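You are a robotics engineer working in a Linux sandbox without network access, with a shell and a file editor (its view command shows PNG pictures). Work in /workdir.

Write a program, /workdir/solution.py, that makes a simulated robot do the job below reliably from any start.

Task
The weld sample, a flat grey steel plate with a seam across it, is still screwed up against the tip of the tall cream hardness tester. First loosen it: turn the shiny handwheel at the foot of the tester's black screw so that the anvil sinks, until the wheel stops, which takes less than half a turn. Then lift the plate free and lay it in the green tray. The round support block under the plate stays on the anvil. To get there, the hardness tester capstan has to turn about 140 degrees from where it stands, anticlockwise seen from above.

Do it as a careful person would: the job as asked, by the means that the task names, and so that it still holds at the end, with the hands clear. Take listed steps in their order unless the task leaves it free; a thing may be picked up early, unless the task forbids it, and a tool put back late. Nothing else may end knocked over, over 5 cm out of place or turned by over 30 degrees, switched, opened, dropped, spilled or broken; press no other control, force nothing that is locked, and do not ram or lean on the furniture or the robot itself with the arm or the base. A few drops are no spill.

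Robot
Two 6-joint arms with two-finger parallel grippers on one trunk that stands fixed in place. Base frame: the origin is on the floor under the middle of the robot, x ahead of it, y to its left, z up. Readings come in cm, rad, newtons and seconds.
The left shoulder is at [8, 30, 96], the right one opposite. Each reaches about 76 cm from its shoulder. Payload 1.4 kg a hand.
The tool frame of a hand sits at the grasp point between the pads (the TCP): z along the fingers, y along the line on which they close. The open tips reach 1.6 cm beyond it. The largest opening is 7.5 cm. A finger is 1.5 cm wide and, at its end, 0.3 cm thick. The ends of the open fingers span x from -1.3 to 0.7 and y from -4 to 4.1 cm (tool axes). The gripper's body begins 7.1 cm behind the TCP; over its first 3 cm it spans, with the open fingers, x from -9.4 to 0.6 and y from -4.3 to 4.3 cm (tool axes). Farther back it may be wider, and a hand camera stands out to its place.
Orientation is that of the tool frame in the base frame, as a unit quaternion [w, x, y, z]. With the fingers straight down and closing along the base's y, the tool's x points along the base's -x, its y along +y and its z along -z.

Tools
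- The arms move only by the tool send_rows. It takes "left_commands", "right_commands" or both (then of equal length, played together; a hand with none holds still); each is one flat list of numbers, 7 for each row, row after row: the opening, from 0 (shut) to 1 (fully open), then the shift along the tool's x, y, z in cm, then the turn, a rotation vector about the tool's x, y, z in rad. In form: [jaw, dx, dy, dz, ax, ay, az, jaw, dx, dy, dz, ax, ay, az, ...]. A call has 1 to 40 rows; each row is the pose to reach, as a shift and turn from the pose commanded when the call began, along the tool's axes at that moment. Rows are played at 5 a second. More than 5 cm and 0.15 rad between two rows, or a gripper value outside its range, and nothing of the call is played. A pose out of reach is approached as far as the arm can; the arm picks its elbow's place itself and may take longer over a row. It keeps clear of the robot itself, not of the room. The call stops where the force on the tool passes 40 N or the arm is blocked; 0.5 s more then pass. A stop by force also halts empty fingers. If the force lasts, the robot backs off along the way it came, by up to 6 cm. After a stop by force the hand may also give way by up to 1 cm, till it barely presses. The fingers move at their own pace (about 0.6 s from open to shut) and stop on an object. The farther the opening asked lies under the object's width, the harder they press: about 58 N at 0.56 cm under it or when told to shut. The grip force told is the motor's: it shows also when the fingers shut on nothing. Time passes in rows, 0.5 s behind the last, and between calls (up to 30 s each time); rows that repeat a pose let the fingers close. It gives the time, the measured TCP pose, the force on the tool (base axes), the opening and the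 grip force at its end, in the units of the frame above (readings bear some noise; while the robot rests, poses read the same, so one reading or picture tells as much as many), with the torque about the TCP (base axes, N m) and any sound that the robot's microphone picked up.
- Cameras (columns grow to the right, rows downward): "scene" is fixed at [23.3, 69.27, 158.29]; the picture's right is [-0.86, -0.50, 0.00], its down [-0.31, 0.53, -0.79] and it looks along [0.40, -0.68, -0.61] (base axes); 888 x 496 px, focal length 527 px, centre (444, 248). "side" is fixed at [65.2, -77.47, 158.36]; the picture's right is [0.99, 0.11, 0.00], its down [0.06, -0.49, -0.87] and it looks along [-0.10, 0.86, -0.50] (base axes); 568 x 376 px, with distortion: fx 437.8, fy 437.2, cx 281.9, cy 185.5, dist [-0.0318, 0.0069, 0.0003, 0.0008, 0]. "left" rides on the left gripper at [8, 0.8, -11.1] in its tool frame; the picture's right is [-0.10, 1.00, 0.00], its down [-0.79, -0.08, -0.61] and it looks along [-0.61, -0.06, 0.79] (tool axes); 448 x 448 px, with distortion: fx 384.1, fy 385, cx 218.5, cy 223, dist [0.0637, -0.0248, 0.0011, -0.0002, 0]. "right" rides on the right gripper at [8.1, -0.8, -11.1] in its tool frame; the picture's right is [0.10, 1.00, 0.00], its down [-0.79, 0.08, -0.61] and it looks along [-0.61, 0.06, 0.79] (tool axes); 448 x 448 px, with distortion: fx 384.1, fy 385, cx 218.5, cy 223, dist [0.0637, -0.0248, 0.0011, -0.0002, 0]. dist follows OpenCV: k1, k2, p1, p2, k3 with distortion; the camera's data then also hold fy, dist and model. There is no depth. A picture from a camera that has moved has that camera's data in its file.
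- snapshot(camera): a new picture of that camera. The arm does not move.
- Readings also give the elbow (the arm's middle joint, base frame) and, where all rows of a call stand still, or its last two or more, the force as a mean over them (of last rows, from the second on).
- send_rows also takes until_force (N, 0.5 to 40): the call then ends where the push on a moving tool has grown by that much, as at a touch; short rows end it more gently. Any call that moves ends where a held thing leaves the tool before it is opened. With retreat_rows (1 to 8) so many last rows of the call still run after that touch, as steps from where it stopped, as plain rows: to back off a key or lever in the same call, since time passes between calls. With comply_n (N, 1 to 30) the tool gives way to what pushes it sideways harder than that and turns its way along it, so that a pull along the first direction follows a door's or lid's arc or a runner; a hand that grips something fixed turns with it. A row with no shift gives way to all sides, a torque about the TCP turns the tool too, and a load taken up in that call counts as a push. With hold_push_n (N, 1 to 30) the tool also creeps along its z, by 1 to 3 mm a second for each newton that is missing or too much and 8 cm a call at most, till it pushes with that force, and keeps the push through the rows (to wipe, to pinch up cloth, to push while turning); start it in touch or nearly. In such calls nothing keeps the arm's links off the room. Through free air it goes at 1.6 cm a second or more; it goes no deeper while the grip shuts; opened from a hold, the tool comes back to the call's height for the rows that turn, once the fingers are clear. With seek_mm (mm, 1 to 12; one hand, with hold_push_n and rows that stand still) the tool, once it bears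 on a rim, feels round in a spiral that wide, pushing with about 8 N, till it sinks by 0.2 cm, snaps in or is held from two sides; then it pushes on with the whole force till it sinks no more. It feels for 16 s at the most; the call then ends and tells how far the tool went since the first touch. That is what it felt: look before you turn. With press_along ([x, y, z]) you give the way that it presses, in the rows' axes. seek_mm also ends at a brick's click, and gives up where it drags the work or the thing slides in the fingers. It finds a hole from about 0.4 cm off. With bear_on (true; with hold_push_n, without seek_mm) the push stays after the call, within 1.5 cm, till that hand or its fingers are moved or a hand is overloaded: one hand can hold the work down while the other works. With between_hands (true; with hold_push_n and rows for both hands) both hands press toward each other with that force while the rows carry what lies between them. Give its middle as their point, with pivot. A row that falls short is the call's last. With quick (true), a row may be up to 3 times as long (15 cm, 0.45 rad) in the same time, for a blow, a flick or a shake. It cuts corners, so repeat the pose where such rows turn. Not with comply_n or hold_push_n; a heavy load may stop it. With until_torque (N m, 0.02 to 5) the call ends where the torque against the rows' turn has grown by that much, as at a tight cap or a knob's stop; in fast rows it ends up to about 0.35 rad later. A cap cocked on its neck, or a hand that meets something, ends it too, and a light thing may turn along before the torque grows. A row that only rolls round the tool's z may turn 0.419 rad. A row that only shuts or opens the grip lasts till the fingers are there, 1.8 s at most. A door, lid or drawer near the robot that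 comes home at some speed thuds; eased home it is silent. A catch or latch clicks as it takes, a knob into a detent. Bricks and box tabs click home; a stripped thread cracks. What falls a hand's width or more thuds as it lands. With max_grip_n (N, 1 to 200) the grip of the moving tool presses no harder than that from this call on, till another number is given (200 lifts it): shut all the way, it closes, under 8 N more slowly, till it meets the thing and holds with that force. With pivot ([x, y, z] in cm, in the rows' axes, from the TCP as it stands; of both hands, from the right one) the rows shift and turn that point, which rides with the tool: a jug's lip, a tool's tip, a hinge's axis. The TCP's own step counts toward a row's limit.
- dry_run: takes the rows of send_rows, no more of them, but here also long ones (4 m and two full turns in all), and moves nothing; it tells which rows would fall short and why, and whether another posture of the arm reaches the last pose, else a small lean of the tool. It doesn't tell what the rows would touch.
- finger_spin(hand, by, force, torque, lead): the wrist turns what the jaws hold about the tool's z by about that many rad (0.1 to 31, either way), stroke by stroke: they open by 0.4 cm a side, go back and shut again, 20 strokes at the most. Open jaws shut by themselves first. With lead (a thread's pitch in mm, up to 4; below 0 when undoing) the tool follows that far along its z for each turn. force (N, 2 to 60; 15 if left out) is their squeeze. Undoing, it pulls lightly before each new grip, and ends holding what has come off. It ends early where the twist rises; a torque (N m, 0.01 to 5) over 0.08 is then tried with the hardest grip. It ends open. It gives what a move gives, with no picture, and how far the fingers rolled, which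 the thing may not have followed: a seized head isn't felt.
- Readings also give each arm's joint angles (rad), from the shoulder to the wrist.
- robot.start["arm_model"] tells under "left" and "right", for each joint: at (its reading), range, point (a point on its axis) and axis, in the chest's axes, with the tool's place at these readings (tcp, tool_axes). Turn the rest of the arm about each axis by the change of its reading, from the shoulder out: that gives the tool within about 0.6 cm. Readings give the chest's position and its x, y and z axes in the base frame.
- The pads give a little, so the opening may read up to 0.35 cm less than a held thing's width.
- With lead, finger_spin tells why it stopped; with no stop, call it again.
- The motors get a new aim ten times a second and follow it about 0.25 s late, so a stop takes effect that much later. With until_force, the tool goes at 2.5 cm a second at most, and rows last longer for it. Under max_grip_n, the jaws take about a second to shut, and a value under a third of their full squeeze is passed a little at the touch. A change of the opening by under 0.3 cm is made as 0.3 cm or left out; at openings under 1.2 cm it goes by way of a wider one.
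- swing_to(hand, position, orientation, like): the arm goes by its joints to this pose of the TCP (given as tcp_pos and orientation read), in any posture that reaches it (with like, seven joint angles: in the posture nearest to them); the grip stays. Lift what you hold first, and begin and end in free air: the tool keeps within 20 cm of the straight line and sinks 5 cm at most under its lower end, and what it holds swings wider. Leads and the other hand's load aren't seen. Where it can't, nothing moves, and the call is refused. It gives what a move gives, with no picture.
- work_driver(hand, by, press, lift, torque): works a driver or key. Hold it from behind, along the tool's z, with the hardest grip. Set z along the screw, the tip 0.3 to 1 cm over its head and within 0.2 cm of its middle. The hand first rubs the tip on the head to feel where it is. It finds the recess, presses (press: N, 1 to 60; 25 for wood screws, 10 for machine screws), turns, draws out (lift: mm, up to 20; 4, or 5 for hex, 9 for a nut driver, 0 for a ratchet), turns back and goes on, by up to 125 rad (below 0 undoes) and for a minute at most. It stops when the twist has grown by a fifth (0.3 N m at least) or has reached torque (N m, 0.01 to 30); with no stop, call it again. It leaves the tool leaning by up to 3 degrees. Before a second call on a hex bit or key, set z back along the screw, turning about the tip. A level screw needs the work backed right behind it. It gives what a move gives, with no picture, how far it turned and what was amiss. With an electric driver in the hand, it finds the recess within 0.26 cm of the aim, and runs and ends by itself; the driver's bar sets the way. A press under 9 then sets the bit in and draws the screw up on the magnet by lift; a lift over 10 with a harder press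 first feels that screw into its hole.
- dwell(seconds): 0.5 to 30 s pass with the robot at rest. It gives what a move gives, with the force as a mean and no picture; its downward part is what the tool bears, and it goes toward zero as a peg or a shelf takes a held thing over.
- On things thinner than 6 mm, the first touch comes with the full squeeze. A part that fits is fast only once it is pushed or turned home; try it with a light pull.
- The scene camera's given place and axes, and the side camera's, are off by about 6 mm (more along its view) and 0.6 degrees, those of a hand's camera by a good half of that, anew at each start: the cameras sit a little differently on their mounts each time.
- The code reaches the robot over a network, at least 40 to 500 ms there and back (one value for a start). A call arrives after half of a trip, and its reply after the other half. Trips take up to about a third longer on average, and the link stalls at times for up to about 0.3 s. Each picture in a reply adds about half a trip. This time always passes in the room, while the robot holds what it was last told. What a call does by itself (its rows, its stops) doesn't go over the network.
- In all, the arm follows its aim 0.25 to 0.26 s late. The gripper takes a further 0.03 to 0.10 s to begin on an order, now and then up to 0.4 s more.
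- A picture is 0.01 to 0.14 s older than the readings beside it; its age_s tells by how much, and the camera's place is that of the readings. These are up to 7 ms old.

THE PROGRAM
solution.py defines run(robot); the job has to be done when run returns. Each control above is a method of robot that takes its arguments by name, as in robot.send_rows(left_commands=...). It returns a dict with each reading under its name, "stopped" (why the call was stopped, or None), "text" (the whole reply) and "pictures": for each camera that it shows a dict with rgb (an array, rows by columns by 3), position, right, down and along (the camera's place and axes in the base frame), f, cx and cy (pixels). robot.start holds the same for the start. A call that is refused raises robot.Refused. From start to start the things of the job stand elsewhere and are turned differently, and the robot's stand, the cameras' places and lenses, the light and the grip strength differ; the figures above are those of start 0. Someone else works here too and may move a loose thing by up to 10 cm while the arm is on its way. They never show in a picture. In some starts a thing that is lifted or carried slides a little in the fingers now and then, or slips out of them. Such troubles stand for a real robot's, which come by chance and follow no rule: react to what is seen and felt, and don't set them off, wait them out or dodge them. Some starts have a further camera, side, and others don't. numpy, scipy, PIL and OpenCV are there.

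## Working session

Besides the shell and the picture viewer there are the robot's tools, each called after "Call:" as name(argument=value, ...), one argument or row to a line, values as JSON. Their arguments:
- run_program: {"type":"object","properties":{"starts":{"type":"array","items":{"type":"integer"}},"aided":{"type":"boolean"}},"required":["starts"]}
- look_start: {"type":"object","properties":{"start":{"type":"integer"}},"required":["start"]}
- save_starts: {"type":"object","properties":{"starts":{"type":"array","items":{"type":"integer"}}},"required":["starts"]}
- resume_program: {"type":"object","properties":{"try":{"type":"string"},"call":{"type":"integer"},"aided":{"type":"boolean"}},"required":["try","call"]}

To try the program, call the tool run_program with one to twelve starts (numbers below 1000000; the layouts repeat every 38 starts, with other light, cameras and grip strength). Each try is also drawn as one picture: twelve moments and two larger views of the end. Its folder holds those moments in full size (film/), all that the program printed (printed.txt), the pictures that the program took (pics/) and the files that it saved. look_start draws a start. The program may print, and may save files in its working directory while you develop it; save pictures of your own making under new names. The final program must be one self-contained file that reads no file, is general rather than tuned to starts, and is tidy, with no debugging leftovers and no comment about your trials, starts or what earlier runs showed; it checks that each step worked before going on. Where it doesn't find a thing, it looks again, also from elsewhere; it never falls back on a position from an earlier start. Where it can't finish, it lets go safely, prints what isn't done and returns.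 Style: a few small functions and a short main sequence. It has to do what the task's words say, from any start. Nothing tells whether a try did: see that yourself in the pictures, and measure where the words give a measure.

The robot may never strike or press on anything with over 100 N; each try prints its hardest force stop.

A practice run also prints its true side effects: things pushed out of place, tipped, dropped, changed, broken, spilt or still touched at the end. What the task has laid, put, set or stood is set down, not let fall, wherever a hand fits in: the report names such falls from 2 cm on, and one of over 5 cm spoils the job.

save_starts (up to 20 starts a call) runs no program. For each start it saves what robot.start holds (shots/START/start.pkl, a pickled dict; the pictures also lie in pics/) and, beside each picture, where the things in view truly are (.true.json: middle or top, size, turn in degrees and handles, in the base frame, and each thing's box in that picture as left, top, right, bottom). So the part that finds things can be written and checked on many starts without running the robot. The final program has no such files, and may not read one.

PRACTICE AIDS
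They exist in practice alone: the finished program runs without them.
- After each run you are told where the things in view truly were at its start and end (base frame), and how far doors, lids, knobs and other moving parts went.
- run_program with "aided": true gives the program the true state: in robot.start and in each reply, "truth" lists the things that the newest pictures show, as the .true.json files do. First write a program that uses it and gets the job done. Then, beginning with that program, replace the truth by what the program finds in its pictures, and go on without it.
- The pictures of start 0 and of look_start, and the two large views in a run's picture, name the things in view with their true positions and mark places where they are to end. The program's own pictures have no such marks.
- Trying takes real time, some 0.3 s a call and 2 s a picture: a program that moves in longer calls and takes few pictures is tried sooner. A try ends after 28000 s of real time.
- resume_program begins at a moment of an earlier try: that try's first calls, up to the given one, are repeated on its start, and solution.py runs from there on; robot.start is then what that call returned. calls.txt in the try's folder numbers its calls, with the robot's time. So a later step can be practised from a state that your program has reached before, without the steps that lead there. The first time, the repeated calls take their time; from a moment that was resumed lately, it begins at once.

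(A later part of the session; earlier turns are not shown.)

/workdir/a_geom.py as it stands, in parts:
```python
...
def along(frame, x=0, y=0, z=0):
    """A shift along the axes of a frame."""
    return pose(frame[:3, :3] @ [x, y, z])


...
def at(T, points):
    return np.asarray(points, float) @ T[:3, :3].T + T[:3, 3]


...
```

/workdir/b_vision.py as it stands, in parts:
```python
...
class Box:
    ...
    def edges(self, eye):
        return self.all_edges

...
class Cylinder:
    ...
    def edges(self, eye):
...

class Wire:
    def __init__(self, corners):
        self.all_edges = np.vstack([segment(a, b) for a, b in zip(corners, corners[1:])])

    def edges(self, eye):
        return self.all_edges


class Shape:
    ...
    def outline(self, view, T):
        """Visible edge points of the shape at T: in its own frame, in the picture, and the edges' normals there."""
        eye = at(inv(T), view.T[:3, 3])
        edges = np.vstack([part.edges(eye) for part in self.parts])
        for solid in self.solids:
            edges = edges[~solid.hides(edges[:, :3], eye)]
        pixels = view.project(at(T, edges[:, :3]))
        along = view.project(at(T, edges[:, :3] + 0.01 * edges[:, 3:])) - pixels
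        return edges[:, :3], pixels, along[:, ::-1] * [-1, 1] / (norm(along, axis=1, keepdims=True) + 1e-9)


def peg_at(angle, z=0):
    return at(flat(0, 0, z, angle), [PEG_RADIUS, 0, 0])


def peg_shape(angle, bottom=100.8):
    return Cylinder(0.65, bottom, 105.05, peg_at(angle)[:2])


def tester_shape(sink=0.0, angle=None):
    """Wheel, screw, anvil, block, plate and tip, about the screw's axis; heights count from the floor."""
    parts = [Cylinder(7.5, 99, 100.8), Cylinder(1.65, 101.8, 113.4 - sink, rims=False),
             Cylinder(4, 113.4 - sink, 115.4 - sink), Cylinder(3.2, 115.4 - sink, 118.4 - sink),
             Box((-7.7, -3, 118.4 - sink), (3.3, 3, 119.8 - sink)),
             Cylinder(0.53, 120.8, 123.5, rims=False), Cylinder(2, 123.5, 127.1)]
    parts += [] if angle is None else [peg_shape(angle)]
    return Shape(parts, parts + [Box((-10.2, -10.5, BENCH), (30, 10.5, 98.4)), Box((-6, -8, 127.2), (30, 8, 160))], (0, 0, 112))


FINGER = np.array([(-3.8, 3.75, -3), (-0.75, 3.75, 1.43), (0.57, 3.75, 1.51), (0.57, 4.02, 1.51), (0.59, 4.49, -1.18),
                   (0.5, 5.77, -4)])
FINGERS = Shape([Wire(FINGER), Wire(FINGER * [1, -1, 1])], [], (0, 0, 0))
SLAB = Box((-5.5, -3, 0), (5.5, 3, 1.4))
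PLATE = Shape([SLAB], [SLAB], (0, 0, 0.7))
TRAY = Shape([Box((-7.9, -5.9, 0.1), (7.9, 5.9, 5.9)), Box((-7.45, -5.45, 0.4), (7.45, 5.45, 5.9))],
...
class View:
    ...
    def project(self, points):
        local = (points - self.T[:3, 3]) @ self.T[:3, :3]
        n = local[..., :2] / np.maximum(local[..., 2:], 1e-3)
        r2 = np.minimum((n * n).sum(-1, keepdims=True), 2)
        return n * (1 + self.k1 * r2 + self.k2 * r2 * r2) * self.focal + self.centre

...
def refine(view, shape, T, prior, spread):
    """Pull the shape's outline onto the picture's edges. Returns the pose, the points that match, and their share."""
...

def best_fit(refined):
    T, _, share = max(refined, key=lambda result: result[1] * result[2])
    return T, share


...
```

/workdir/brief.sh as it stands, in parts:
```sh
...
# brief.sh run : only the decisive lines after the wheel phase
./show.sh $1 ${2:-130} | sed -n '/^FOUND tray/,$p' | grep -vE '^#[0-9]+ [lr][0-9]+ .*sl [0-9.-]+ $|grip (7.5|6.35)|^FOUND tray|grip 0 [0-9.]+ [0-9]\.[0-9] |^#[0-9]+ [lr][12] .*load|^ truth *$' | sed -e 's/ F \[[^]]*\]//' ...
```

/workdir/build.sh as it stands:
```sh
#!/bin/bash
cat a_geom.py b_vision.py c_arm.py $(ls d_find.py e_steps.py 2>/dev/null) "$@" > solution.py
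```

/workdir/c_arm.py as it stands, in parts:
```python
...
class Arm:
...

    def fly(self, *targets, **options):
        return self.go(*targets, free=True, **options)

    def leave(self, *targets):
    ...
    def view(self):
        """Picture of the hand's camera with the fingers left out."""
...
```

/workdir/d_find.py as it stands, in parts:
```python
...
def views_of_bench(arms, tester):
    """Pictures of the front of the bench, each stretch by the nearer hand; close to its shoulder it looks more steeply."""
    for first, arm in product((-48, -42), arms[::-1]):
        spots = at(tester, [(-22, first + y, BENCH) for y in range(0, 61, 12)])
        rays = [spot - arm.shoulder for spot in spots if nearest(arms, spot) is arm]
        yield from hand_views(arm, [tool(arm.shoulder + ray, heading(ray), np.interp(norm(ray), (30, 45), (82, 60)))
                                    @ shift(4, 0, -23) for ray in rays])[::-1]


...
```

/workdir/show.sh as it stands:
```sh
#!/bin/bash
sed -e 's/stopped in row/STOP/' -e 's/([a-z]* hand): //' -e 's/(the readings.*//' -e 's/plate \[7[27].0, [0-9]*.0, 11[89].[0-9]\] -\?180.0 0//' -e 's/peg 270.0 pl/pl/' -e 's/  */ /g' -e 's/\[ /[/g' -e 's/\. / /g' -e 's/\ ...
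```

Call:
run_program(
  starts=[90,116,119,124,126,130,134,137],
  aided=true,
)

```text
start 90: the program ran to its end; ended at 165 s after 98 calls; force stops 0; side effects: none; picture: runs/045_start90/film.png
truly, at the start (base frame, cm): hardness tester capstan middle [79.1, 20.1, 100.2], turned to 140.4 degrees (shut 0.0, open 1260.0); weld sample middle [77.0, 20.0, 119.2], turned -180.0 degrees; tested tray inside top [61.9, -20.2, 86.4], turned 179.0 degrees; spring plunger middle [61.2, -30.0, 87.8], turned -90.0 degrees; blue plunger pin middle [61.2, -30.0, 90.4], slid to -0.0 (shut 0.0, open 1.8); spring plunger middle [61.2, -37.0, 87.8], turned -90.0 degrees; red plunger pin middle [61.2, -37.0, 90.4], slid to -0.0 (shut 0.0, open 1.8); tested tray middle [61.9, -20.2, 89.0], turned 179.0 degrees; spring plunger middle [61.2, -44.0, 87.8], turned -90.0 degrees; yellow plunger pin middle [61.2, -44.0, 90.4], slid to -0.0 (shut 0.0, open 1.8); rubber test block middle [61.2, -57.0, 87.2], turned -90.0 degrees; hardness test block middle [69.7, -11.0, 87.5], turned -90.0 degrees; rubber test block middle [61.2, -64.5, 87.2], turned -90.0 degrees; hardness test block middle [78.2, -11.0, 87.5], turned -90.0 degrees
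truly, at the end (base frame, cm): hardness tester capstan middle [79.2, 19.9, 100.2], turned to -0.0 degrees (shut 0.0, open 1260.0); weld sample middle [62.8, -20.2, 87.2], turned -180.0 degrees; tested tray inside top [61.9, -20.4, 86.4], turned 180.0 degrees; red plunger pin middle [61.2, -37.0, 90.4], slid to -0.0 (shut 0.0, open 1.8); blue plunger pin middle [61.2, -30.0, 90.4], slid to -0.0 (shut 0.0, open 1.8); yellow plunger pin middle [61.2, -44.0, 90.4], slid to -0.0 (shut 0.0, open 1.8); spring plunger middle [61.2, -37.0, 87.8], turned -90.0 degrees; spring plunger middle [61.2, -30.0, 87.8], turned -90.0 degrees; spring plunger middle [61.2, -44.0, 87.8], turned -90.0 degrees; tested tray middle [61.9, -20.4, 89.0], turned 180.0 degrees; rubber test block middle [61.2, -57.0, 87.2], turned -90.0 degrees; rubber test block middle [61.2, -64.5, 87.2], turned -90.0 degrees
truly, parts that move: hardness tester capstan turns from 0 (shut) to 1260 (open) degrees: 140.4 at the start, -0 to 140.4 on the way, -0 at the end; blue plunger pin slides from 0 (shut) to 18 (open) mm: -0 at the start, -0 to -0 on the way, -0 at the end; red plunger pin slides from 0 (shut) to 18 (open) mm: -0 at the start, -0 to -0 on the way, -0 at the end; yellow plunger pin slides from 0 (shut) to 18 (open) mm: -0 at the start, -0 to -0 on the way, -0 at the end; hardness tester anvil slides from 0 (shut) to 35 (open) mm: 3.9 at the start, -0 to 3.9 on the way, -0 at the end; hardness tester power button slides from 0 (shut) to 3 (open) mm: -0 at the start, -0 to -0 on the way, -0 at the end; hardness tester start button slides from 0 (shut) to 3 (open) mm: -0 at the start, -0 to -0 on the way, -0 at the end; hardness tester indenter slides from 0 (shut) to 6 (open) mm: -0 at the start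, -0 to -0 on the way, -0 at the end

start 116: the program ran to its end; ended at 173 s after 88 calls; force stops 0; side effects: none; picture: runs/045_start116/film.png
truly, at the start (base frame, cm): hardness tester capstan middle [74.1, 5.1, 100.2], turned to 140.4 degrees (shut 0.0, open 1260.0); weld sample middle [72.0, 5.0, 119.2], turned -180.0 degrees; tested tray inside top [56.9, -36.8, 86.4], turned 179.0 degrees; tested tray middle [56.9, -36.8, 89.0], turned 179.0 degrees; spring plunger middle [56.2, -46.6, 87.8], turned -90.0 degrees; blue plunger pin middle [56.2, -46.6, 90.4], slid to -0.0 (shut 0.0, open 1.8); hardness test block middle [64.7, -27.6, 87.5], turned -90.0 degrees; spring plunger middle [56.2, -53.6, 87.8], turned -90.0 degrees; red plunger pin middle [56.2, -53.6, 90.4], slid to -0.0 (shut 0.0, open 1.8); hardness test block middle [73.2, -27.6, 87.5], turned -90.0 degrees; spring plunger middle [56.2, -60.6, 87.8], turned -90.0 degrees; yellow plunger pin middle [56.2, -60.6, 90.4], slid to -0.0 (shut 0.0, open 1.8); spring tester power button middle [78.4, -42.8, 107.5], slid to -0.0 (shut 0.0, open 0.3)
truly, at the end (base frame, cm): hardness tester capstan middle [74.2, 4.9, 100.2], turned to -0.0 degrees (shut 0.0, open 1260.0); weld sample middle [57.5, -36.3, 87.2], turned 178.0 degrees; tested tray inside top [56.9, -36.7, 86.4], turned 179.0 degrees; tested tray middle [56.9, -36.7, 89.0], turned 179.0 degrees; blue plunger pin middle [56.2, -46.6, 90.4], slid to -0.0 (shut 0.0, open 1.8); spring plunger middle [56.2, -46.6, 87.8], turned -90.0 degrees; red plunger pin middle [56.2, -53.6, 90.4], slid to -0.0 (shut 0.0, open 1.8); spring plunger middle [56.2, -53.6, 87.8], turned -90.0 degrees; yellow plunger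 pin middle [56.2, -60.6, 90.4], slid to -0.0 (shut 0.0, open 1.8); hardness test block middle [64.7, -27.6, 87.5], turned -90.0 degrees; spring plunger middle [56.2, -60.6, 87.8], turned -90.0 degrees; hardness test block middle [73.2, -27.6, 87.5], turned -90.0 degrees; rubber test block middle [56.2, -72.0, 87.2], turned -90.0 degrees
truly, parts that move: hardness tester capstan turns from 0 (shut) to 1260 (open) degrees: 140.4 at the start, -0 to 140.4 on the way, -0 at the end; blue plunger pin slides from 0 (shut) to 18 (open) mm: -0 at the start, -0 to -0 on the way, -0 at the end; red plunger pin slides from 0 (shut) to 18 (open) mm: -0 at the start, -0 to -0 on the way, -0 at the end; yellow plunger pin slides from 0 (shut) to 18 (open) mm: -0 at the start, -0 to -0 on the way, -0 at the end; spring tester power button slides from 0 (shut) to 3 (open) mm: -0 at the start, -0 to -0 on the way, -0 at the end; hardness tester anvil slides from 0 (shut) to 35 (open) mm: 3.9 at the start, -0 to 3.9 on the way, -0 at the end; hardness tester indenter slides from 0 (shut) to 6 (open) mm: -0 at the start, -0 to -0 on the way, -0 at the end; hardness tester power button slides from 0 (shut) to 3 (open) mm: -0 at the start, -0 to -0 on the way, -0 at the end

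start 119: the program ran to its end; ended at 169 s after 87 calls; force stops 0; side effects: none; picture: runs/045_start119/film.png
truly, at the start (base frame, cm): hardness tester capstan middle [79.1, 20.1, 100.2], turned to 140.4 degrees (shut 0.0, open 1260.0); weld sample middle [77.0, 20.0, 119.2], turned -180.0 degrees; tested tray inside top [56.1, -13.7, 86.4], turned 90.0 degrees; spring plunger middle [61.2, -28.9, 87.8], turned -90.0 degrees; blue plunger pin middle [61.2, -28.9, 90.4], slid to -0.0 (shut 0.0, open 1.8); spring plunger middle [61.2, -35.9, 87.8], turned -90.0 degrees; red plunger pin middle [61.2, -35.9, 90.4], slid to -0.0 (shut 0.0, open 1.8); tested tray middle [56.1, -13.7, 89.0], turned 90.0 degrees; spring plunger middle [61.2, -42.9, 87.8], turned -90.0 degrees; yellow plunger pin middle [61.2, -42.9, 90.4], slid to -0.0 (shut 0.0, open 1.8); rubber test block middle [61.2, -57.0, 87.2], turned -90.0 degrees; hardness test block middle [69.7, -9.9, 87.5], turned -90.0 degrees; rubber test block middle [61.2, -64.5, 87.2], turned -90.0 degrees; hardness test block middle [78.2, -9.9, 87.5], turned -90.0 degrees
truly, at the end (base frame, cm): hardness tester capstan middle [79.2, 19.9, 100.2], turned to -0.0 degrees (shut 0.0, open 1260.0); weld sample middle [56.4, -13.7, 87.2], turned -91.0 degrees; tested tray inside top [56.0, -13.8, 86.4], turned 90.0 degrees; red plunger pin middle [61.2, -35.9, 90.4], slid to -0.0 (shut 0.0, open 1.8); yellow plunger pin middle [61.2, -42.9, 90.4], slid to -0.0 (shut 0.0, open 1.8); blue plunger pin middle [61.2, -28.9, 90.4], slid to -0.0 (shut 0.0, open 1.8); spring plunger middle [61.2, -35.9, 87.8], turned -90.0 degrees; spring plunger middle [61.2, -42.9, 87.8], turned -90.0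 degrees; spring plunger middle [61.2, -28.9, 87.8], turned -90.0 degrees; tested tray middle [56.0, -13.8, 89.0], turned 90.0 degrees; rubber test block middle [61.2, -57.0, 87.2], turned -90.0 degrees; rubber test block middle [61.2, -64.5, 87.2], turned -90.0 degrees
truly, parts that move: hardness tester capstan turns from 0 (shut) to 1260 (open) degrees: 140.4 at the start, -0 to 140.4 on the way, -0 at the end; blue plunger pin slides from 0 (shut) to 18 (open) mm: -0 at the start, -0 to -0 on the way, -0 at the end; red plunger pin slides from 0 (shut) to 18 (open) mm: -0 at the start, -0 to -0 on the way, -0 at the end; yellow plunger pin slides from 0 (shut) to 18 (open) mm: -0 at the start, -0 to -0 on the way, -0 at the end; hardness tester anvil slides from 0 (shut) to 35 (open) mm: 3.9 at the start, -0 to 3.9 on the way, -0 at the end; hardness tester indenter slides from 0 (shut) to 6 (open) mm: -0 at the start, -0 to -0 on the way, -0 at the end; hardness tester power button slides from 0 (shut) to 3 (open) mm: -0 at the start, -0 to -0 on the way, -0 at the end; hardness tester start button slides from 0 (shut) to 3 (open) mm: -0 at the start, -0 to -0 on the way, -0 at the end

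start 124: the program ran to its end; ended at 193 s after 97 calls; force stops 0; side effects: none; picture: runs/045_start124/film.png
truly, at the start (base frame, cm): hardness tester capstan middle [74.1, 20.1, 100.2], turned to 140.4 degrees (shut 0.0, open 1260.0); weld sample middle [72.0, 20.0, 119.2], turned -180.0 degrees; tested tray inside top [53.6, -15.9, 86.4], turned 87.0 degrees; spring plunger middle [56.2, -27.6, 87.8], turned -90.0 degrees; blue plunger pin middle [56.2, -27.6, 90.4], slid to -0.0 (shut 0.0, open 1.8); spring plunger middle [56.2, -34.6, 87.8], turned -90.0 degrees; red plunger pin middle [56.2, -34.6, 90.4], slid to -0.0 (shut 0.0, open 1.8); tested tray middle [53.6, -15.9, 89.0], turned 87.0 degrees; spring plunger middle [56.2, -41.6, 87.8], turned -90.0 degrees; yellow plunger pin middle [56.2, -41.6, 90.4], slid to -0.0 (shut 0.0, open 1.8); hardness test block middle [64.7, -8.6, 87.5], turned -90.0 degrees; rubber test block middle [56.2, -64.5, 87.2], turned -90.0 degrees; hardness test block middle [73.2, -8.6, 87.5], turned -90.0 degrees; hardness tester anvil middle [74.2, 20.0, 108.3], slid to 0.39 (shut 0.0, open 3.5); spring tester power button middle [78.4, -27.8, 107.5], slid to -0.0 (shut 0.0, open 0.3); spring tester zero button middle [78.4, -32.0, 107.8], slid to -0.0 (shut 0.0, open 0.3)
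truly, at the end (base frame, cm): hardness tester capstan middle [74.2, 19.9, 100.2], turned to -0.0 degrees (shut 0.0, open 1260.0); weld sample middle [53.8, -16.2, 87.2], turned -96.0 degrees; tested tray inside top [53.6, -15.9, 86.4], turned 87.0 degrees; red plunger pin middle [56.2, -34.6, 90.4], slid to -0.0 (shut 0.0, open 1.8); yellow plunger pin middle [56.2, -41.6, 90.4], slid to -0.0 (shut 0.0, open 1.8); blue plunger pin middle [56.2, -27.6, 90.4], slid to -0.0 (shut 0.0, open 1.8); spring plunger middle [56.2, -34.6, 87.8], turned -90.0 degrees; spring plunger middle [56.2, -41.6, 87.8], turned -90.0 degrees; spring plunger middle [56.2, -27.6, 87.8], turned -90.0 degrees; tested tray middle [53.6, -15.9, 89.0], turned 87.0 degrees; rubber test block middle [56.2, -57.0, 87.2], turned -90.0 degrees; rubber test block middle [56.2, -64.5, 87.2], turned -90.0 degrees; hardness test block middle [64.7, -8.6, 87.5], turned -90.0 degrees; hardness tester anvil middle [74.2, 20.0, 107.9], slid to -0.0 (shut 0.0, open 3.5)
truly, parts that move: hardness tester capstan turns from 0 (shut) to 1260 (open) degrees: 140.4 at the start, -0 to 140.4 on the way, -0 at the end; blue plunger pin slides from 0 (shut) to 18 (open) mm: -0 at the start, -0 to -0 on the way, -0 at the end; red plunger pin slides from 0 (shut) to 18 (open) mm: -0 at the start, -0 to -0 on the way, -0 at the end; yellow plunger pin slides from 0 (shut) to 18 (open) mm: -0 at the start, -0 to -0 on the way, -0 at the end; hardness tester anvil slides from 0 (shut) to 35 (open) mm: 3.9 at the start, -0 to 3.9 on the way, -0 at the end; spring tester power button slides from 0 (shut) to 3 (open) mm: -0 at the start, -0 to -0 on the way, -0 at the end; spring tester zero button slides from 0 (shut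) to 3 (open) mm: -0 at the start, -0 to -0 on the way, -0 at the end; hardness tester indenter slides from 0 (shut) to 6 (open) mm: -0 at the start, -0 to -0 on the way, -0 at the end

start 126: the program ran to its end; ended at 145 s after 94 calls; force stops 0; side effects: none; picture: runs/045_start126/film.png
truly, at the start (base frame, cm): hardness tester capstan middle [79.1, 20.1, 100.2], turned to 140.4 degrees (shut 0.0, open 1260.0); weld sample middle [77.0, 20.0, 119.2], turned -180.0 degrees; tested tray inside top [61.9, -14.8, 86.4], turned 179.0 degrees; spring plunger middle [61.2, -31.6, 87.8], turned -90.0 degrees; red plunger pin middle [61.2, -31.6, 90.4], slid to -0.0 (shut 0.0, open 1.8); spring plunger middle [61.2, -24.6, 87.8], turned -90.0 degrees; blue plunger pin middle [61.2, -24.6, 90.4], slid to -0.0 (shut 0.0, open 1.8); spring plunger middle [61.2, -38.6, 87.8], turned -90.0 degrees; yellow plunger pin middle [61.2, -38.6, 90.4], slid to -0.0 (shut 0.0, open 1.8); tested tray middle [61.9, -14.8, 89.0], turned 179.0 degrees; rubber test block middle [61.2, -57.0, 87.2], turned -90.0 degrees; hardness test block middle [69.7, -5.6, 87.5], turned -90.0 degrees; rubber test block middle [61.2, -64.5, 87.2], turned -90.0 degrees
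truly, at the end (base frame, cm): hardness tester capstan middle [79.2, 19.9, 100.2], turned to -0.0 degrees (shut 0.0, open 1260.0); weld sample middle [62.7, -15.2, 87.2], turned -179.0 degrees; tested tray inside top [61.8, -15.2, 86.4], turned -179.0 degrees; yellow plunger pin middle [61.2, -38.6, 90.4], slid to -0.0 (shut 0.0, open 1.8); red plunger pin middle [61.2, -31.6, 90.4], slid to -0.0 (shut 0.0, open 1.8); spring plunger middle [61.2, -38.6, 87.8], turned -90.0 degrees; spring plunger middle [61.2, -31.6, 87.8], turned -90.0 degrees; blue plunger pin middle [61.2, -24.6, 90.4], slid to -0.0 (shut 0.0, open 1.8); spring plunger middle [61.2, -24.6, 87.8], turned -90.0 degrees; tested tray middle [61.8, -15.2, 89.0], turned -179.0 degrees; rubber test block middle [61.2, -57.0, 87.2], turned -90.0 degrees; rubber test block middle [61.2, -64.5, 87.2], turned -90.0 degrees
truly, parts that move: hardness tester capstan turns from 0 (shut) to 1260 (open) degrees: 140.4 at the start, -0 to 140.4 on the way, -0 at the end; red plunger pin slides from 0 (shut) to 18 (open) mm: -0 at the start, -0 to -0 on the way, -0 at the end; blue plunger pin slides from 0 (shut) to 18 (open) mm: -0 at the start, -0 to -0 on the way, -0 at the end; yellow plunger pin slides from 0 (shut) to 18 (open) mm: -0 at the start, -0 to -0 on the way, -0 at the end; hardness tester anvil slides from 0 (shut) to 35 (open) mm: 3.9 at the start, -0 to 3.9 on the way, -0 at the end; hardness tester power button slides from 0 (shut) to 3 (open) mm: -0 at the start, -0 to -0 on the way, -0 at the end; hardness tester start button slides from 0 (shut) to 3 (open) mm: -0 at the start, -0 to -0 on the way, -0 at the end; hardness tester indenter slides from 0 (shut) to 6 (open) mm: -0 at the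 start, -0 to -0 on the way, -0 at the end

start 130: the program ran to its end; ended at 152 s after 100 calls; force stops 0; side effects: none; picture: runs/045_start130/film.png
truly, at the start (base frame, cm): hardness tester capstan middle [74.1, 5.1, 100.2], turned to 140.4 degrees (shut 0.0, open 1260.0); weld sample middle [72.0, 5.0, 119.2], turned -180.0 degrees; tested tray inside top [56.9, -29.0, 86.4], turned 179.0 degrees; tested tray middle [56.9, -29.0, 89.0], turned 179.0 degrees; spring plunger middle [56.2, -38.8, 87.8], turned -90.0 degrees; blue plunger pin middle [56.2, -38.8, 90.4], slid to -0.0 (shut 0.0, open 1.8); spring plunger middle [56.2, -45.8, 87.8], turned -90.0 degrees; red plunger pin middle [56.2, -45.8, 90.4], slid to -0.0 (shut 0.0, open 1.8); hardness test block middle [64.7, -19.8, 87.5], turned -90.0 degrees; spring plunger middle [56.2, -52.8, 87.8], turned -90.0 degrees; yellow plunger pin middle [56.2, -52.8, 90.4], slid to -0.0 (shut 0.0, open 1.8); hardness test block middle [73.2, -19.8, 87.5], turned -90.0 degrees
truly, at the end (base frame, cm): hardness tester capstan middle [74.2, 4.9, 100.2], turned to -0.0 degrees (shut 0.0, open 1260.0); weld sample middle [57.3, -29.2, 87.2], turned 179.0 degrees; tested tray inside top [56.9, -29.0, 86.4], turned 179.0 degrees; blue plunger pin middle [56.2, -38.8, 90.4], slid to -0.0 (shut 0.0, open 1.8); spring plunger middle [56.2, -38.8, 87.8], turned -90.0 degrees; red plunger pin middle [56.2, -45.8, 90.4], slid to -0.0 (shut 0.0, open 1.8); tested tray middle [56.9, -29.0, 89.0], turned 179.0 degrees; spring plunger middle [56.2, -45.8, 87.8], turned -90.0 degrees; yellow plunger pin middle [56.2, -52.8, 90.4], slid to -0.0 (shut 0.0, open 1.8); spring plunger middle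 [56.2, -52.8, 87.8], turned -90.0 degrees; hardness test block middle [64.7, -19.8, 87.5], turned -90.0 degrees
truly, parts that move: hardness tester capstan turns from 0 (shut) to 1260 (open) degrees: 140.4 at the start, -0 to 140.4 on the way, -0 at the end; blue plunger pin slides from 0 (shut) to 18 (open) mm: -0 at the start, -0 to -0 on the way, -0 at the end; red plunger pin slides from 0 (shut) to 18 (open) mm: -0 at the start, -0 to -0 on the way, -0 at the end; yellow plunger pin slides from 0 (shut) to 18 (open) mm: -0 at the start, -0 to -0 on the way, -0 at the end; hardness tester power button slides from 0 (shut) to 3 (open) mm: -0 at the start, -0 to -0 on the way, -0 at the end; hardness tester anvil slides from 0 (shut) to 35 (open) mm: 3.9 at the start, 0 to 3.9 on the way, -0 at the end; hardness tester indenter slides from 0 (shut) to 6 (open) mm: -0 at the start, -0 to -0 on the way, -0 at the end; hardness tester start button slides from 0 (shut) to 3 (open) mm: -0 at the start, -0 to -0 on the way, -0 at the end

start 134: the program ran to its end; ended at 191 s after 91 calls; force stops 1, the hardest at 40 N; side effects: none; picture: runs/045_start134/film.png
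truly, at the start (base frame, cm): hardness tester capstan middle [74.1, 5.1, 100.2], turned to 140.4 degrees (shut 0.0, open 1260.0); weld sample middle [72.0, 5.0, 119.2], turned -180.0 degrees; tested tray inside top [56.9, -20.8, 86.4], turned 179.0 degrees; spring plunger middle [56.2, -30.6, 87.8], turned -90.0 degrees; blue plunger pin middle [56.2, -30.6, 90.4], slid to -0.0 (shut 0.0, open 1.8); spring plunger middle [56.2, -37.6, 87.8], turned -90.0 degrees; red plunger pin middle [56.2, -37.6, 90.4], slid to -0.0 (shut 0.0, open 1.8); tested tray middle [56.9, -20.8, 89.0], turned 179.0 degrees; spring plunger middle [56.2, -44.6, 87.8], turned -90.0 degrees; yellow plunger pin middle [56.2, -44.6, 90.4], slid to -0.0 (shut 0.0, open 1.8); hardness test block middle [64.7, -11.6, 87.5], turned -90.0 degrees; hardness test block middle [73.2, -11.6, 87.5], turned -90.0 degrees; rubber test block middle [56.2, -72.0, 87.2], turned -90.0 degrees
truly, at the end (base frame, cm): hardness tester capstan middle [74.2, 4.9, 100.2], turned to -0.0 degrees (shut 0.0, open 1260.0); weld sample middle [56.2, -20.9, 87.2], turned 176.0 degrees; tested tray inside top [56.9, -20.8, 86.4], turned 179.0 degrees; red plunger pin middle [56.2, -37.6, 90.4], slid to -0.0 (shut 0.0, open 1.8); blue plunger pin middle [56.2, -30.6, 90.4], slid to -0.0 (shut 0.0, open 1.8); yellow plunger pin middle [56.2, -44.6, 90.4], slid to -0.0 (shut 0.0, open 1.8); spring plunger middle [56.2, -37.6, 87.8], turned -90.0 degrees; spring plunger middle [56.2, -30.6, 87.8], turned -90.0 degrees; spring plunger middle [56.2, -44.6, 87.8], turned -90.0 degrees; tested tray middle [56.9, -20.8, 89.0], turned 179.0 degrees; hardness test block middle [64.7, -11.6, 87.5], turned -90.0 degrees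; rubber test block middle [56.2, -72.0, 87.2], turned -90.0 degrees
truly, parts that move: hardness tester capstan turns from 0 (shut) to 1260 (open) degrees: 140.4 at the start, -0 to 140.4 on the way, -0 at the end; blue plunger pin slides from 0 (shut) to 18 (open) mm: -0 at the start, -0 to -0 on the way, -0 at the end; red plunger pin slides from 0 (shut) to 18 (open) mm: -0 at the start, -0 to -0 on the way, -0 at the end; yellow plunger pin slides from 0 (shut) to 18 (open) mm: -0 at the start, -0 to -0 on the way, -0 at the end; hardness tester anvil slides from 0 (shut) to 35 (open) mm: 3.9 at the start, -0 to 3.9 on the way, -0 at the end; hardness tester power button slides from 0 (shut) to 3 (open) mm: -0 at the start, -0 to -0 on the way, -0 at the end; hardness tester start button slides from 0 (shut) to 3 (open) mm: -0 at the start, -0 to -0 on the way, -0 at the end; hardness tester indenter slides from 0 (shut) to 6 (open) mm: -0 at the start, -0 to -0 on the way, -0 at the end

start 137: the program ran to its end; ended at 155 s after 93 calls; force stops 0; side effects: none; picture: runs/045_start137/film.png
truly, at the start (base frame, cm): hardness tester capstan middle [74.1, 5.1, 100.2], turned to 140.4 degrees (shut 0.0, open 1260.0); weld sample middle [72.0, 5.0, 119.2], turned -180.0 degrees; tested tray inside top [56.9, -18.5, 86.4], turned 179.0 degrees; spring plunger middle [56.2, -28.3, 87.8], turned -90.0 degrees; blue plunger pin middle [56.2, -28.3, 90.4], slid to -0.0 (shut 0.0, open 1.8); spring plunger middle [56.2, -35.3, 87.8], turned -90.0 degrees; red plunger pin middle [56.2, -35.3, 90.4], slid to -0.0 (shut 0.0, open 1.8); tested tray middle [56.9, -18.5, 89.0], turned 179.0 degrees; spring plunger middle [56.2, -42.3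, 87.8], turned -90.0 degrees; yellow plunger pin middle [56.2, -42.3, 90.4], slid to -0.0 (shut 0.0, open 1.8); hardness test block middle [64.7, -9.3, 87.5], turned -90.0 degrees; hardness test block middle [73.2, -9.3, 87.5], turned -90.0 degrees; spring tester power button middle [78.4, -42.8, 107.5], slid to -0.0 (shut 0.0, open 0.3)
truly, at the end (base frame, cm): hardness tester capstan middle [74.2, 4.9, 100.2], turned to -0.0 degrees (shut 0.0, open 1260.0); weld sample middle [57.4, -18.8, 87.2], turned 178.0 degrees; tested tray inside top [56.8, -18.8, 86.4], turned -180.0 degrees; red plunger pin middle [56.2, -35.3, 90.4], slid to -0.0 (shut 0.0, open 1.8); yellow plunger pin middle [56.2, -42.3, 90.4], slid to -0.0 (shut 0.0, open 1.8); blue plunger pin middle [56.2, -28.3, 90.4], slid to -0.0 (shut 0.0, open 1.8); spring plunger middle [56.2, -35.3, 87.8], turned -90.0 degrees; spring plunger middle [56.2, -42.3, 87.8], turned -90.0 degrees; spring plunger middle [56.2, -28.3, 87.8], turned -90.0 degrees; tested tray middle [56.8, -18.8, 89.0], turned -180.0 degrees; hardness test block middle [64.7, -9.3, 87.5], turned -90.0 degrees
truly, parts that move: hardness tester capstan turns from 0 (shut) to 1260 (open) degrees: 140.4 at the start, -0 to 140.4 on the way, -0 at the end; blue plunger pin slides from 0 (shut) to 18 (open) mm: -0 at the start, -0 to -0 on the way, -0 at the end; red plunger pin slides from 0 (shut) to 18 (open) mm: -0 at the start, -0 to -0 on the way, -0 at the end; yellow plunger pin slides from 0 (shut) to 18 (open) mm: -0 at the start, -0 to -0 on the way, -0 at the end; spring tester power button slides from 0 (shut) to 3 (open) mm: -0 at the start, -0 to -0 on the way, -0 at the end; hardness tester anvil slides from 0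 (shut) to 35 (open) mm: 3.9 at the start, -0 to 3.9 on the way, -0 at the end; hardness tester power button slides from 0 (shut) to 3 (open) mm: -0 at the start, -0 to -0 on the way, -0 at the end; hardness tester start button slides from 0 (shut) to 3 (open) mm: -0 at the start, -0 to -0 on the way, -0 at the end
```

```bash
cd /workdir; for r in runs/045* runs/044_start{50,52,39,174}; do echo "== $r $(grep -c 'PEG' $r/printed.txt) reads: $(grep PEG $r/printed.txt | awk '{printf "%s/%s ",$2,$4}')"; ./show.sh ${r#runs/} 170 | grep -E 'STOP|thud|spot plate|fit 0\.[0-4][0-4]|match 0\.[0-6]|sight False' | grep -v 'push on the\|has grown\|grew' | sed -e 's/ F \[[^]]*\]//' -e 's/; the comm.*//' | cut -c1-140; done
```

```text
== runs/045_start116 3 reads: 130/129.6 198/199.4 270/270.0 
#25 l7 [72.6 -0.3 103.3] [-22 5 -35] e [-2.6 0.3 -0.1] lag 0.0 w 1.49 sl 0.73 STOP 4 (left): the force on the tool changed by as much as was
== runs/045_start119 3 reads: 129/129.6 206/207.1 270/270.0 
#25 l7 [75.8 16.4 103.2] [-7 5 -34] e [-3.1 0.3 -0.2] lag 0.0 w 1.55 sl 0.71 STOP 3 (left): the force on the tool changed by as much as was 
== runs/045_start124 3 reads: 130/129.6 198/198.9 271/270.0 
#25 l7 [70.7 14.5 103.5] [-9 4 -35] e [-2.8 -0.1 0.1] lag 0.0 w 1.49 sl 1.04 STOP 4 (left): the force on the tool changed by as much as was 
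== runs/045_start126 3 reads: 129/129.6 200/201.6 272/270.0 
#25 l7 [77.5 14.4 103.5] [-9 3 -35] e [-2.6 -0.1 0.1] lag 0.0 w 1.46 sl 0.52 STOP 4 (left): the force on the tool changed by as much as was 
== runs/045_start130 3 reads: 131/129.6 200/200.3 269/270.0 
#25 l7 [71.3 2.4 104.2] [-20 3 -35] e [-2.8 0.4 0.8] lag 0.0 w 1.47 sl 0.59 STOP 3 (left): the force on the tool changed by as much as was a
== runs/045_start134 3 reads: 130/129.6 200/202.2 272/270.0 
#26 l7 [72 -1.1 104 ] [-22 2 -35] e [-2.3 0.3 0.6] lag 0.0 w 1.54 sl 0.81 STOP 3 (left): the force on the tool passed its limit at 40 N (the
== runs/045_start137 3 reads: 128/129.6 203/204.9 270/270.0 
#25 l7 [72.5 0.4 103.4] [-20 4 -35] e [-2.4 0.5 0.1] lag 0.0 w 1.47 sl 0.60 STOP 4 (left): the force on the tool changed by as much as was a
sight False [-0.2 1.7 -0.1] [-0.8 1.3 3 ]
== runs/045_start90 3 reads: 129/129.6 212/213.3 272/270.0 
#25 l7 [77.4 14.7 103.2] [-8 5 -35] e [-2.1 0 -0.2] lag 0.0 w 1.55 sl 0.56 STOP 5 (left): the force on the tool changed by as much as was as
#89 r1 [64.3 -18.4 95.1] [2 34 3] e [2.8 0.8 5.4] lag 0.0 w 3.5 sl 1.27 STOP 1 (right): the held thing left the tool
== runs/044_start50 3 reads: 129/129.6 214/214.5 273/270.0 
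#26 l7 [76.5 15.3 103.7] [-8 2 -35] e [-2.3 -0.1 0.3] lag 0.0 w 1.55 sl 0.51 STOP 3 (left): the force on the tool passed its limit at 40 N (
 spot plate 75 0.73 [60.5 7.8] 3
 spot plate 108 0.51 [55.5 4.8] 15
#131 r1 [63.8 -13.9 93.5] [-0 40 4] e [2 0.2 3.5] lag 0.0 w 4.88 sl 0.92 STOP 1 (right): the held thing left the tool
== runs/044_start52 3 reads: 129/129.6 199/199.5 269/270.0 
#25 l7 [75.9 13.7 103.7] [-10 4 -35] e [-2.6 -0.2 0.3] lag 0.0 w 1.48 sl 0.62 STOP 3 (left): the force on the tool changed by as much as was
#68 r24 [59.8 -1.1 103.3] [6 37 9] e [6.9 19.6 5.1] lag 0.0 w 0.0 sl 0.52 STOP 11 (right): the held thing left the tool
 spot plate 83 0.39 [49.3 7.9] 64
 spot plate 81 0.56 [62.9 -0.2] -7
sight False [-3.1 -1.3 -0.4] [2 1.2 2.9]
== runs/044_start39 3 reads: 130/129.6 199/198.0 269/270.0 
#26 l7 [71.2 2.4 103.6] [-20 4 -35] e [-3 0.2 0.2] lag 0.0 w 1.49 sl 0.68 STOP 3 (left): the force on the tool changed by as much as was ask
#63 fit 0.30 [4.8 6.9 -0.5] [2.3 -1.5 3.5]
 spot plate 74 0.62 [58.3 4.2] 1
== runs/044_start174 3 reads: 130/129.6 234/232.3 272/270.0 
#32 r7 [70.5 -39.9 103.4] [-46 3 -36] e [-1.6 1.4 0 ] lag 0.0 w 1.5 sl 0.86 STOP 5 (right): the force on the tool changed by as much as was 
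```

```bash
cd /workdir && ./show.sh 045_start90 170 | sed -n '/^#7[0-9] /,$p' | grep -v '^ *$' | tail -22; ./show.sh 044_start50 170 | grep -v '^ *$' | tail -18
```

```text
#76 r1 [60.7 -19.1 88.1] [-0 46 0] e [-0.4 0 -0.5] lag 5.5 F [-2 0 -6] w 6.0 sl 1.33 load 5.7
#77 r1 [60.9 -19.4 88.2] [-0 45 -0] e [-0.2 -0.2 -0.5] lag 6.2 F [-8 -1 -7] w 6.0 sl 1.33 load 6.5
#78 r1 [61.1 -19 88.4] [-0 45 0] e [-0 0.2 -0.3] lag 6.6 F [2 1 -6] w 6.0 sl 1.33 load 6.7
#79 r1 [61.3 -19.3 88.6] [-0 44 0] e [0.2 -0.1 -0.1] lag 7.1 F [2 1 -7] w 6.0 sl 1.33 load 6.5
 truth plate [62.7, -20.2, 87.2] -180.0 0 tray [61.9, -20.4] 180.0
#81 grip 6.35 6.17 0.0 
#82 grip 0 6.0 5.7 
#83 r2 [60.8 -19.4 88.5] [-0 46 0] e [-0.6 -0.2 -1.2] lag 3.4 F [-4 -1 0] w 6.0 sl 1.31 load 2.6
#84 r1 [60.8 -19.4 88.6] [-0 46 0] e [-0.6 -0.2 -1.1] lag 4.5 F [4 0 -0] w 6.0 sl 1.31 load 4.5
#85 r1 [60.9 -19.4 88.6] [-0 46 -0] e [-0.6 -0.2 -1.1] lag 5.1 F [-2 0 0] w 6.0 sl 1.30 load 5.4
#86 r1 [60.9 -19.4 88.7] [-0 46 0] e [-0.6 -0.2 -1 ] lag 6.0 F [-3 -0 -1] w 6.0 sl 1.30 load 6.4
#87 r1 [61.3 -19.2 89 ] [0 45 0] e [-0.2 -0 -0.7] lag 6.5 F [-0 0 -7] w 6.0 sl 1.30 load 6.3
#88 r1 [61.5 -19.3 89.2] [0 44 1] e [0 -0 -0.5] lag 6.9 F [5 2 -7] w 6.0 sl 1.30 load 6.7
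#89 r1 [64.3 -18.4 95.1] [2 34 3] e [2.8 0.8 5.4] lag 0.0 F [1 0 -0] w 3.5 sl 1.27 STOP 1 (right): the held thing left the tool; the commanded pose is now 
 truth plate [62.8, -20.2, 87.2] -180.0 0 tray [61.9, -20.4] 180.0
#91 grip 6.35 6.3 0.1 
#92 r3 [64.4 -18.5 97.9] [2 34 3] e [0 -0 -0.1] lag 1.2 F [-0 -0 -2] w 6.3 sl 1.18 
#93 grip 7.5 7.5 0.0 
#94 r7 [53.1 -21.3 101 ] [11 68 -0] e [0 -0.2 0 ] lag 0.3 F [-10 -0 -5] w 7.5 sl 0.63 
#95 match 0.83 [-0.2 -0.7] 3.9 truth plate [62.8, -20.2, 87.2] -180.0 0 tray [61.9, -20.4] 180.0
#97 r10 [33.5 -35.8 102.3] [-19 88 -20] e [-0.3 0.1 -0.1] lag 0.5 F [6 0 3] w 7.5 sl 1.22 
 truth plate [62.8, -20.2, 87.2] -180.0 0 tray [61.9, -20.4] 180.0
sight True [-2.4 1.2 0.2] [2.5 -0.1 -1.6]
#123 r27 [61.9 -14.1 89 ] [-1 47 2] e [1.2 -0.2 1.5] lag 2.9 F [7 2 7] w 5.94 sl 0.97 load -2.9
 truth plate [64.0, -15.3, 87.2] 178.0 0 tray [61.9, -14.8] 179.0
#125 grip 0 6.01 6.2 
#126 r2 [61.6 -14.3 89.4] [-1 48 1] e [-0.3 -0.2 -0.7] lag 2.6 F [1 1 -3] w 6.01 sl 0.95 load 1.6
#127 r1 [61.5 -14.1 89.4] [-1 48 1] e [-0.3 -0 -0.6] lag 3.5 F [1 1 -4] w 6.01 sl 0.95 load 3.1
#128 r1 [61.6 -14.3 89.4] [-1 48 1] e [-0.2 -0.2 -0.6] lag 4.5 F [1 1 -1] w 6.01 sl 0.95 load 4.5
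#129 r1 [61.8 -14.3 89.6] [-1 47 1] e [-0.1 -0.2 -0.4] lag 5.2 F [4 2 -4] w 6.01 sl 0.95 load 5.2
#130 r1 [61.7 -14.1 89.6] [-1 47 1] e [-0.1 0 -0.4] lag 5.6 F [-7 -2 -5] w 6.01 sl 0.95 load 5.5
#131 r1 [63.8 -13.9 93.5] [-0 40 4] e [2 0.2 3.5] lag 0.0 F [-4 -2 -1] w 4.88 sl 0.92 STOP 1 (right): the held thing left the tool; the commanded pose is now 
 truth plate [63.8, -15.4, 87.2] 178.0 0 tray [61.9, -14.8] 179.0
#133 grip 6.35 6.4 0.0 
#134 r5 [63.7 -14 97.8] [-0 41 4] e [-0 -0 -0.2] lag 0.9 F [-0 0 -1] w 6.4 sl 0.76 
#135 grip 7.5 7.49 0.1 
#136 r6 [51.1 -17.2 101.5] [16 67 -0] e [0.1 -0.1 0.5] lag 0.7 F [2 0 -0] w 7.49 sl 0.57 
#137 match 0.88 [-0.4 1.1] 0.9 truth plate [63.8, -15.4, 87.2] 178.0 0 tray [61.9, -14.8] 179.0
#139 r11 [33.5 -36.2 101.9] [-33 88 -33] e [-0.3 0.1 -0.6] lag 0.7 F [0 1 -1] w 7.49 sl 1.22 
 truth plate [63.8, -15.4, 87.2] 178.0 0 tray [61.9, -14.8] 179.0
```

```bash
cd /workdir && python3 - <<'EOF'
def sub(f,a,b):
    s=open(f).read();assert s.count(a)==1,(f,a,s.count(a));open(f,'w').write(s.replace(a,b))
sub('b_vision.py','''def peg_shape(angle, bottom=100.8):
    return Cylinder(0.65, bottom, 105.05, peg_at(angle)[:2])


''','')
sub('b_vision.py','[peg_shape(angle)]','[Cylinder(0.65, 100.8, 105.05, peg_at(angle)[:2])]')
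sub('b_vision.py','''        along = view.project(at(T, edges[:, :3] + 0.01 * edges[:, 3:])) - pixels
        return edges[:, :3], pixels, along[:, ::-1] * [-1, 1] / (norm(along, axis=1, keepdims=True) + 1e-9)''','''        runs = view.project(at(T, edges[:, :3] + 0.01 * edges[:, 3:])) - pixels
        return edges[:, :3], pixels, runs[:, ::-1] * [-1, 1] / (norm(runs, axis=1, keepdims=True) + 1e-9)''')
sub('b_vision.py','''class Wire:
    def __init__''','''class Wire:
    """Edges that run from corner to corner and hide nothing."""

    def __init__''')
sub('b_vision.py','''def best_fit(refined):
''','''def best_fit(refined):
    """Of the results of refine(), the pose and share of the one that matches both many points and a large share."""
''')
sub('b_vision.py','''FINGER = np.array([''','''# The edges of an open finger that its hand's camera sees, in the tool's frame.
FINGER = np.array([''')
sub('b_vision.py','''SLAB = Box(''','''
SLAB = Box(''')
sub('c_arm.py','''    def fly(self, *targets, **options):
''','''    def fly(self, *targets, **options):
        """Go to a place in free air."""
''')
sub('d_find.py','''"""Pictures of the front of the bench, each stretch by the nearer hand; close to its shoulder it looks more steeply."""''','''"""Two rounds of pictures of the bench's front, each stretch by the nearer hand, more steeply close to its shoulder."""''')
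EOF
./build.sh && python3 -c "import solution" && awk 'length>130' solution.py; python3 -m pyflakes solution.py 2>&1 | head; python3 - <<'EOF'
import re,ast
s=open('/workdir/solution.py').read();t=ast.parse(s)
names=[n.name for n in ast.walk(t) if isinstance(n,(ast.FunctionDef,ast.ClassDef))]+[x.id for n in t.body if isinstance(n,ast.Assign) for x in n.targets if isinstance(x,ast.Name)]
print([n for n in set(names) if len(re.findall(r'\b'+n+r'\b',s))<2])
print(len(s.split('\n')), [ (n.name,n.end_lineno-n.lineno+1) for n in ast.walk(t) if isinstance(n,ast.FunctionDef) and n.end_lineno-n.lineno>19])
EOF
grep -n "print\|open(\|truth\|pickle\|imwrite" solution.py; sed -n '/^def pick/,/^def sight_tray/p' solution.py; cp solution.py final_v3.py; cp a_geom.py b_vision.py c_arm.py d_find.py e_steps.py v3src/
```

```text
python3.13: No module named pyflakes
[]
1104 [('refine', 21), ('push_peg', 21), ('take_out', 22), ('pick', 23), ('move_plate', 21)]
1101:        print(f'Not done: {to_do} ({trouble})')
def picking_cost(arm, pitch, plate):
    """Cost of reaching the plate's middle, or else its near end."""
    return min(cost + 100 * max(0, 0.15 - arm.margin(plate @ shift(-back, 0, 2) @ from_above(pitch)))
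               for cost, back in ((0, 0), (30, 3)))


def plan(arms, places, goal):
    """The easiest way to the goal from any of these places of the plate, each with its own cost."""
    ways = [Way(np.inf, None, None, None, goal)]
    for arm, pitch in product(arms, (60, 55, 50, 45)):
        laying = plan_laying(arm, from_above(pitch), goal)[0] + 0.3 * (60 - pitch)
        if laying < 60:
            ways += [Way(cost + picking_cost(arm, pitch, plate) + laying, arm, pitch, plate, goal) for cost, plate in places]
    return min(ways, key=lambda way: way.cost)


def level_at(arm, place):
    """The hand with the plate at a place on the bench, its fingers as level as the laden wrist allows."""
    return arm.first_easy([place @ tool((-0.8, 0, 0.4), 0, pitch) for pitch in range(-4, 30, 3)], PLATE_WEIGHT)


def resting_place(arms, tester, edge, tray):
    """A free place on the bench between tester and tray, so near the edge that the camera under level fingers hangs clear."""
    sides, places = at(inv(tester) @ tray, TRAY.parts[0].corners)[:, 1], []
    for y, yaw in product(range(-34, 13, 2), (0, 15)):
        place, room = tester @ flat(5.2 - edge, y, BENCH, yaw), y - sides.max()
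        if room > 10:
            hand = level_at(arms[0], place)
            if arms[0].margin(hand, PLATE_WEIGHT) > 0:
                places.append((-25 * hand[2, 2] + 0.4 * max(0, 18 - room) - 0.05 * y + 0.1 * yaw, place))
    way = plan(arms, places, tray)
    if way.cost > 100:
        raise Unfinished('no hand can bring the plate to the tray')
    return way.plate


def ease(A, B, rows):
    return [moved(A, gap(A, B) * (1 - np.cos(np.pi * k / rows)) / 2) for k in range(1, rows + 1)]


def in_line(tester, grasp, x):
    """The hand at x on its level way in to the grasp."""
    return pose(at(tester, [x, 0, grasp[2, 3]]), grasp[:3, :3])


def face_plate(arm, tester):
    """Bring the open hand before the plate on the anvil, looking twice on the way. Returns the grasp, or None if nothing showed.

    The grasp lies as near the plate's middle as the arm reaches; fingers that point upward reach farther.
    """
    grasps = [tester @ tool((x, 0, 119.2), 0, pitch) @ shift(z=-1.5) for x, pitch in zip(
        (-1.5, -2, -2.5, -3, -3, -3.5, -3.5, -4, -4.5), (-12, -12, -12, -12, -17, -17, -22, -22, -22))]
    grasp, views = grasps[0], []
    for x in -16, -12.5:
        arm.settle(in_line(tester, grasp, x), tolerance=0.5)
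        views.append(align(arm, tester_shape(SINK), tester))
        grasp = arm.first_easy(grasps, enough=0.04)
    return grasp if any(views) else None


def grip_on_anvil(arm, tester):
    """Take the plate by its long sides, by short steps, as there is little room. Returns how far its middle lies ahead."""
    for least_width in 5.8, 5.8, 5.5:
        grasp = face_plate(arm, tester)
        if grasp is None:
            continue
        arm.settle(*[in_line(tester, grasp, x) for x in (-12, -11.5, -11, -10.5, -10, -9.3, -8.5, -7.5, -6.3)], grasp, step=1)
        if norm(gap(arm.T, grasp)[:3]) < 1:
            arm.grip(0)
            if arm.holds_plate() and arm.width > least_width:
                return -2.2 - at(inv(tester), arm.T[:3, 3])[0]
            arm.grip(FULL_OPENING)
        arm.leave(in_line(tester, grasp, -16))
    raise Unfinished('the plate could not be gripped')


def take_out(arm, tester, place):
    """Draw the plate out and set it down on the bench, in one move, as the wrist cannot bear it at rest.

    A hand that stays high stands on a plate that hangs down, or on its camera: it tries again from farther in, then out.
    Returns where the plate lies, or None if it slipped out on the way.
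    """
    reach = grip_on_anvil(arm, tester)
    way = [arm.T] * 2 + ease(arm.T, along(tester, -15, 0, 0.3) @ arm.T, 11)
    for inward, outward in (0, 0), (4, 0), (0, 2):
        down = level_at(arm, along(tester, -outward) @ place)
        above = along(tester, inward, 0, 12) @ down
        way += ease(way[-1], above, 13) + ease(above, down, 10) + [down] * 4
        arm.follow(way, [3.5, 7] + [8.5] * (len(way) - 6) + [6, 3, 0, 0])
        if not arm.holds_plate() or arm.T[2, 3] < BENCH + 5:
            break
        way = [arm.T] * 2
    plate = flat(*arm.T[:2, 3], BENCH, heading(arm.T[:, 1]) - 90) @ shift(reach) if arm.holds_plate() else None
    arm.grip(FULL_OPENING)
    rise = max(0, BENCH + 15 - arm.T[2, 3])
    arm.leave(along(tester, -2, 0, rise / 3) @ arm.T, along(tester, -7, 0, rise) @ arm.T)
    arm.park()
    return plate


def pick(arm, pitch, plate):
    """Grip the plate on the bench, looking on the way whether it still lies there. Returns the hand in its frame, or None."""
    hands = [from_above(p) for p in range(pitch, 44, -5)] + [shift(-back) @ from_above(45) for back in (1, 2)]
    grasp, back = plate @ hands[0], 9
    arm.fly(arm.eased(shift(z=4) @ grasp @ shift(z=-14)))
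    for _ in range(5):
        arm.settle(arm.eased(grasp @ shift(z=-back)), tolerance=0.5)
        seen, share = fit_plate(arm.view(), plate)
        if share < 0.47:
            return None
        if norm(gap(seen, plate) * [1, 1, 0, 0, 0, 30]) > 5:
            plate, back = flat(*seen[:2, 3], BENCH, heading(seen[:, 0])), 9
        else:
            arm.correct(seen, plate)
            back = 3
        grasp = arm.first_easy([plate @ hand for hand in hands], enough=-0.05)
        if norm(gap(arm.T, grasp @ shift(z=-3))[:3]) < 1:
            break
    arm.settle(grasp @ shift(z=-3), tolerance=0.15)
    arm.go(grasp, shift(z=-1.6) @ grasp, step=0.6)
    arm.grip(0)
    if arm.holds_plate():
        return shift(np.clip(at(inv(plate), arm.T[:3, 3])[0] - at(inv(plate), grasp[:3, 3])[0], -1.5, 1.5)) @ inv(plate) @ grasp


def sight_tray(arm, hand, tray, look_again):
```

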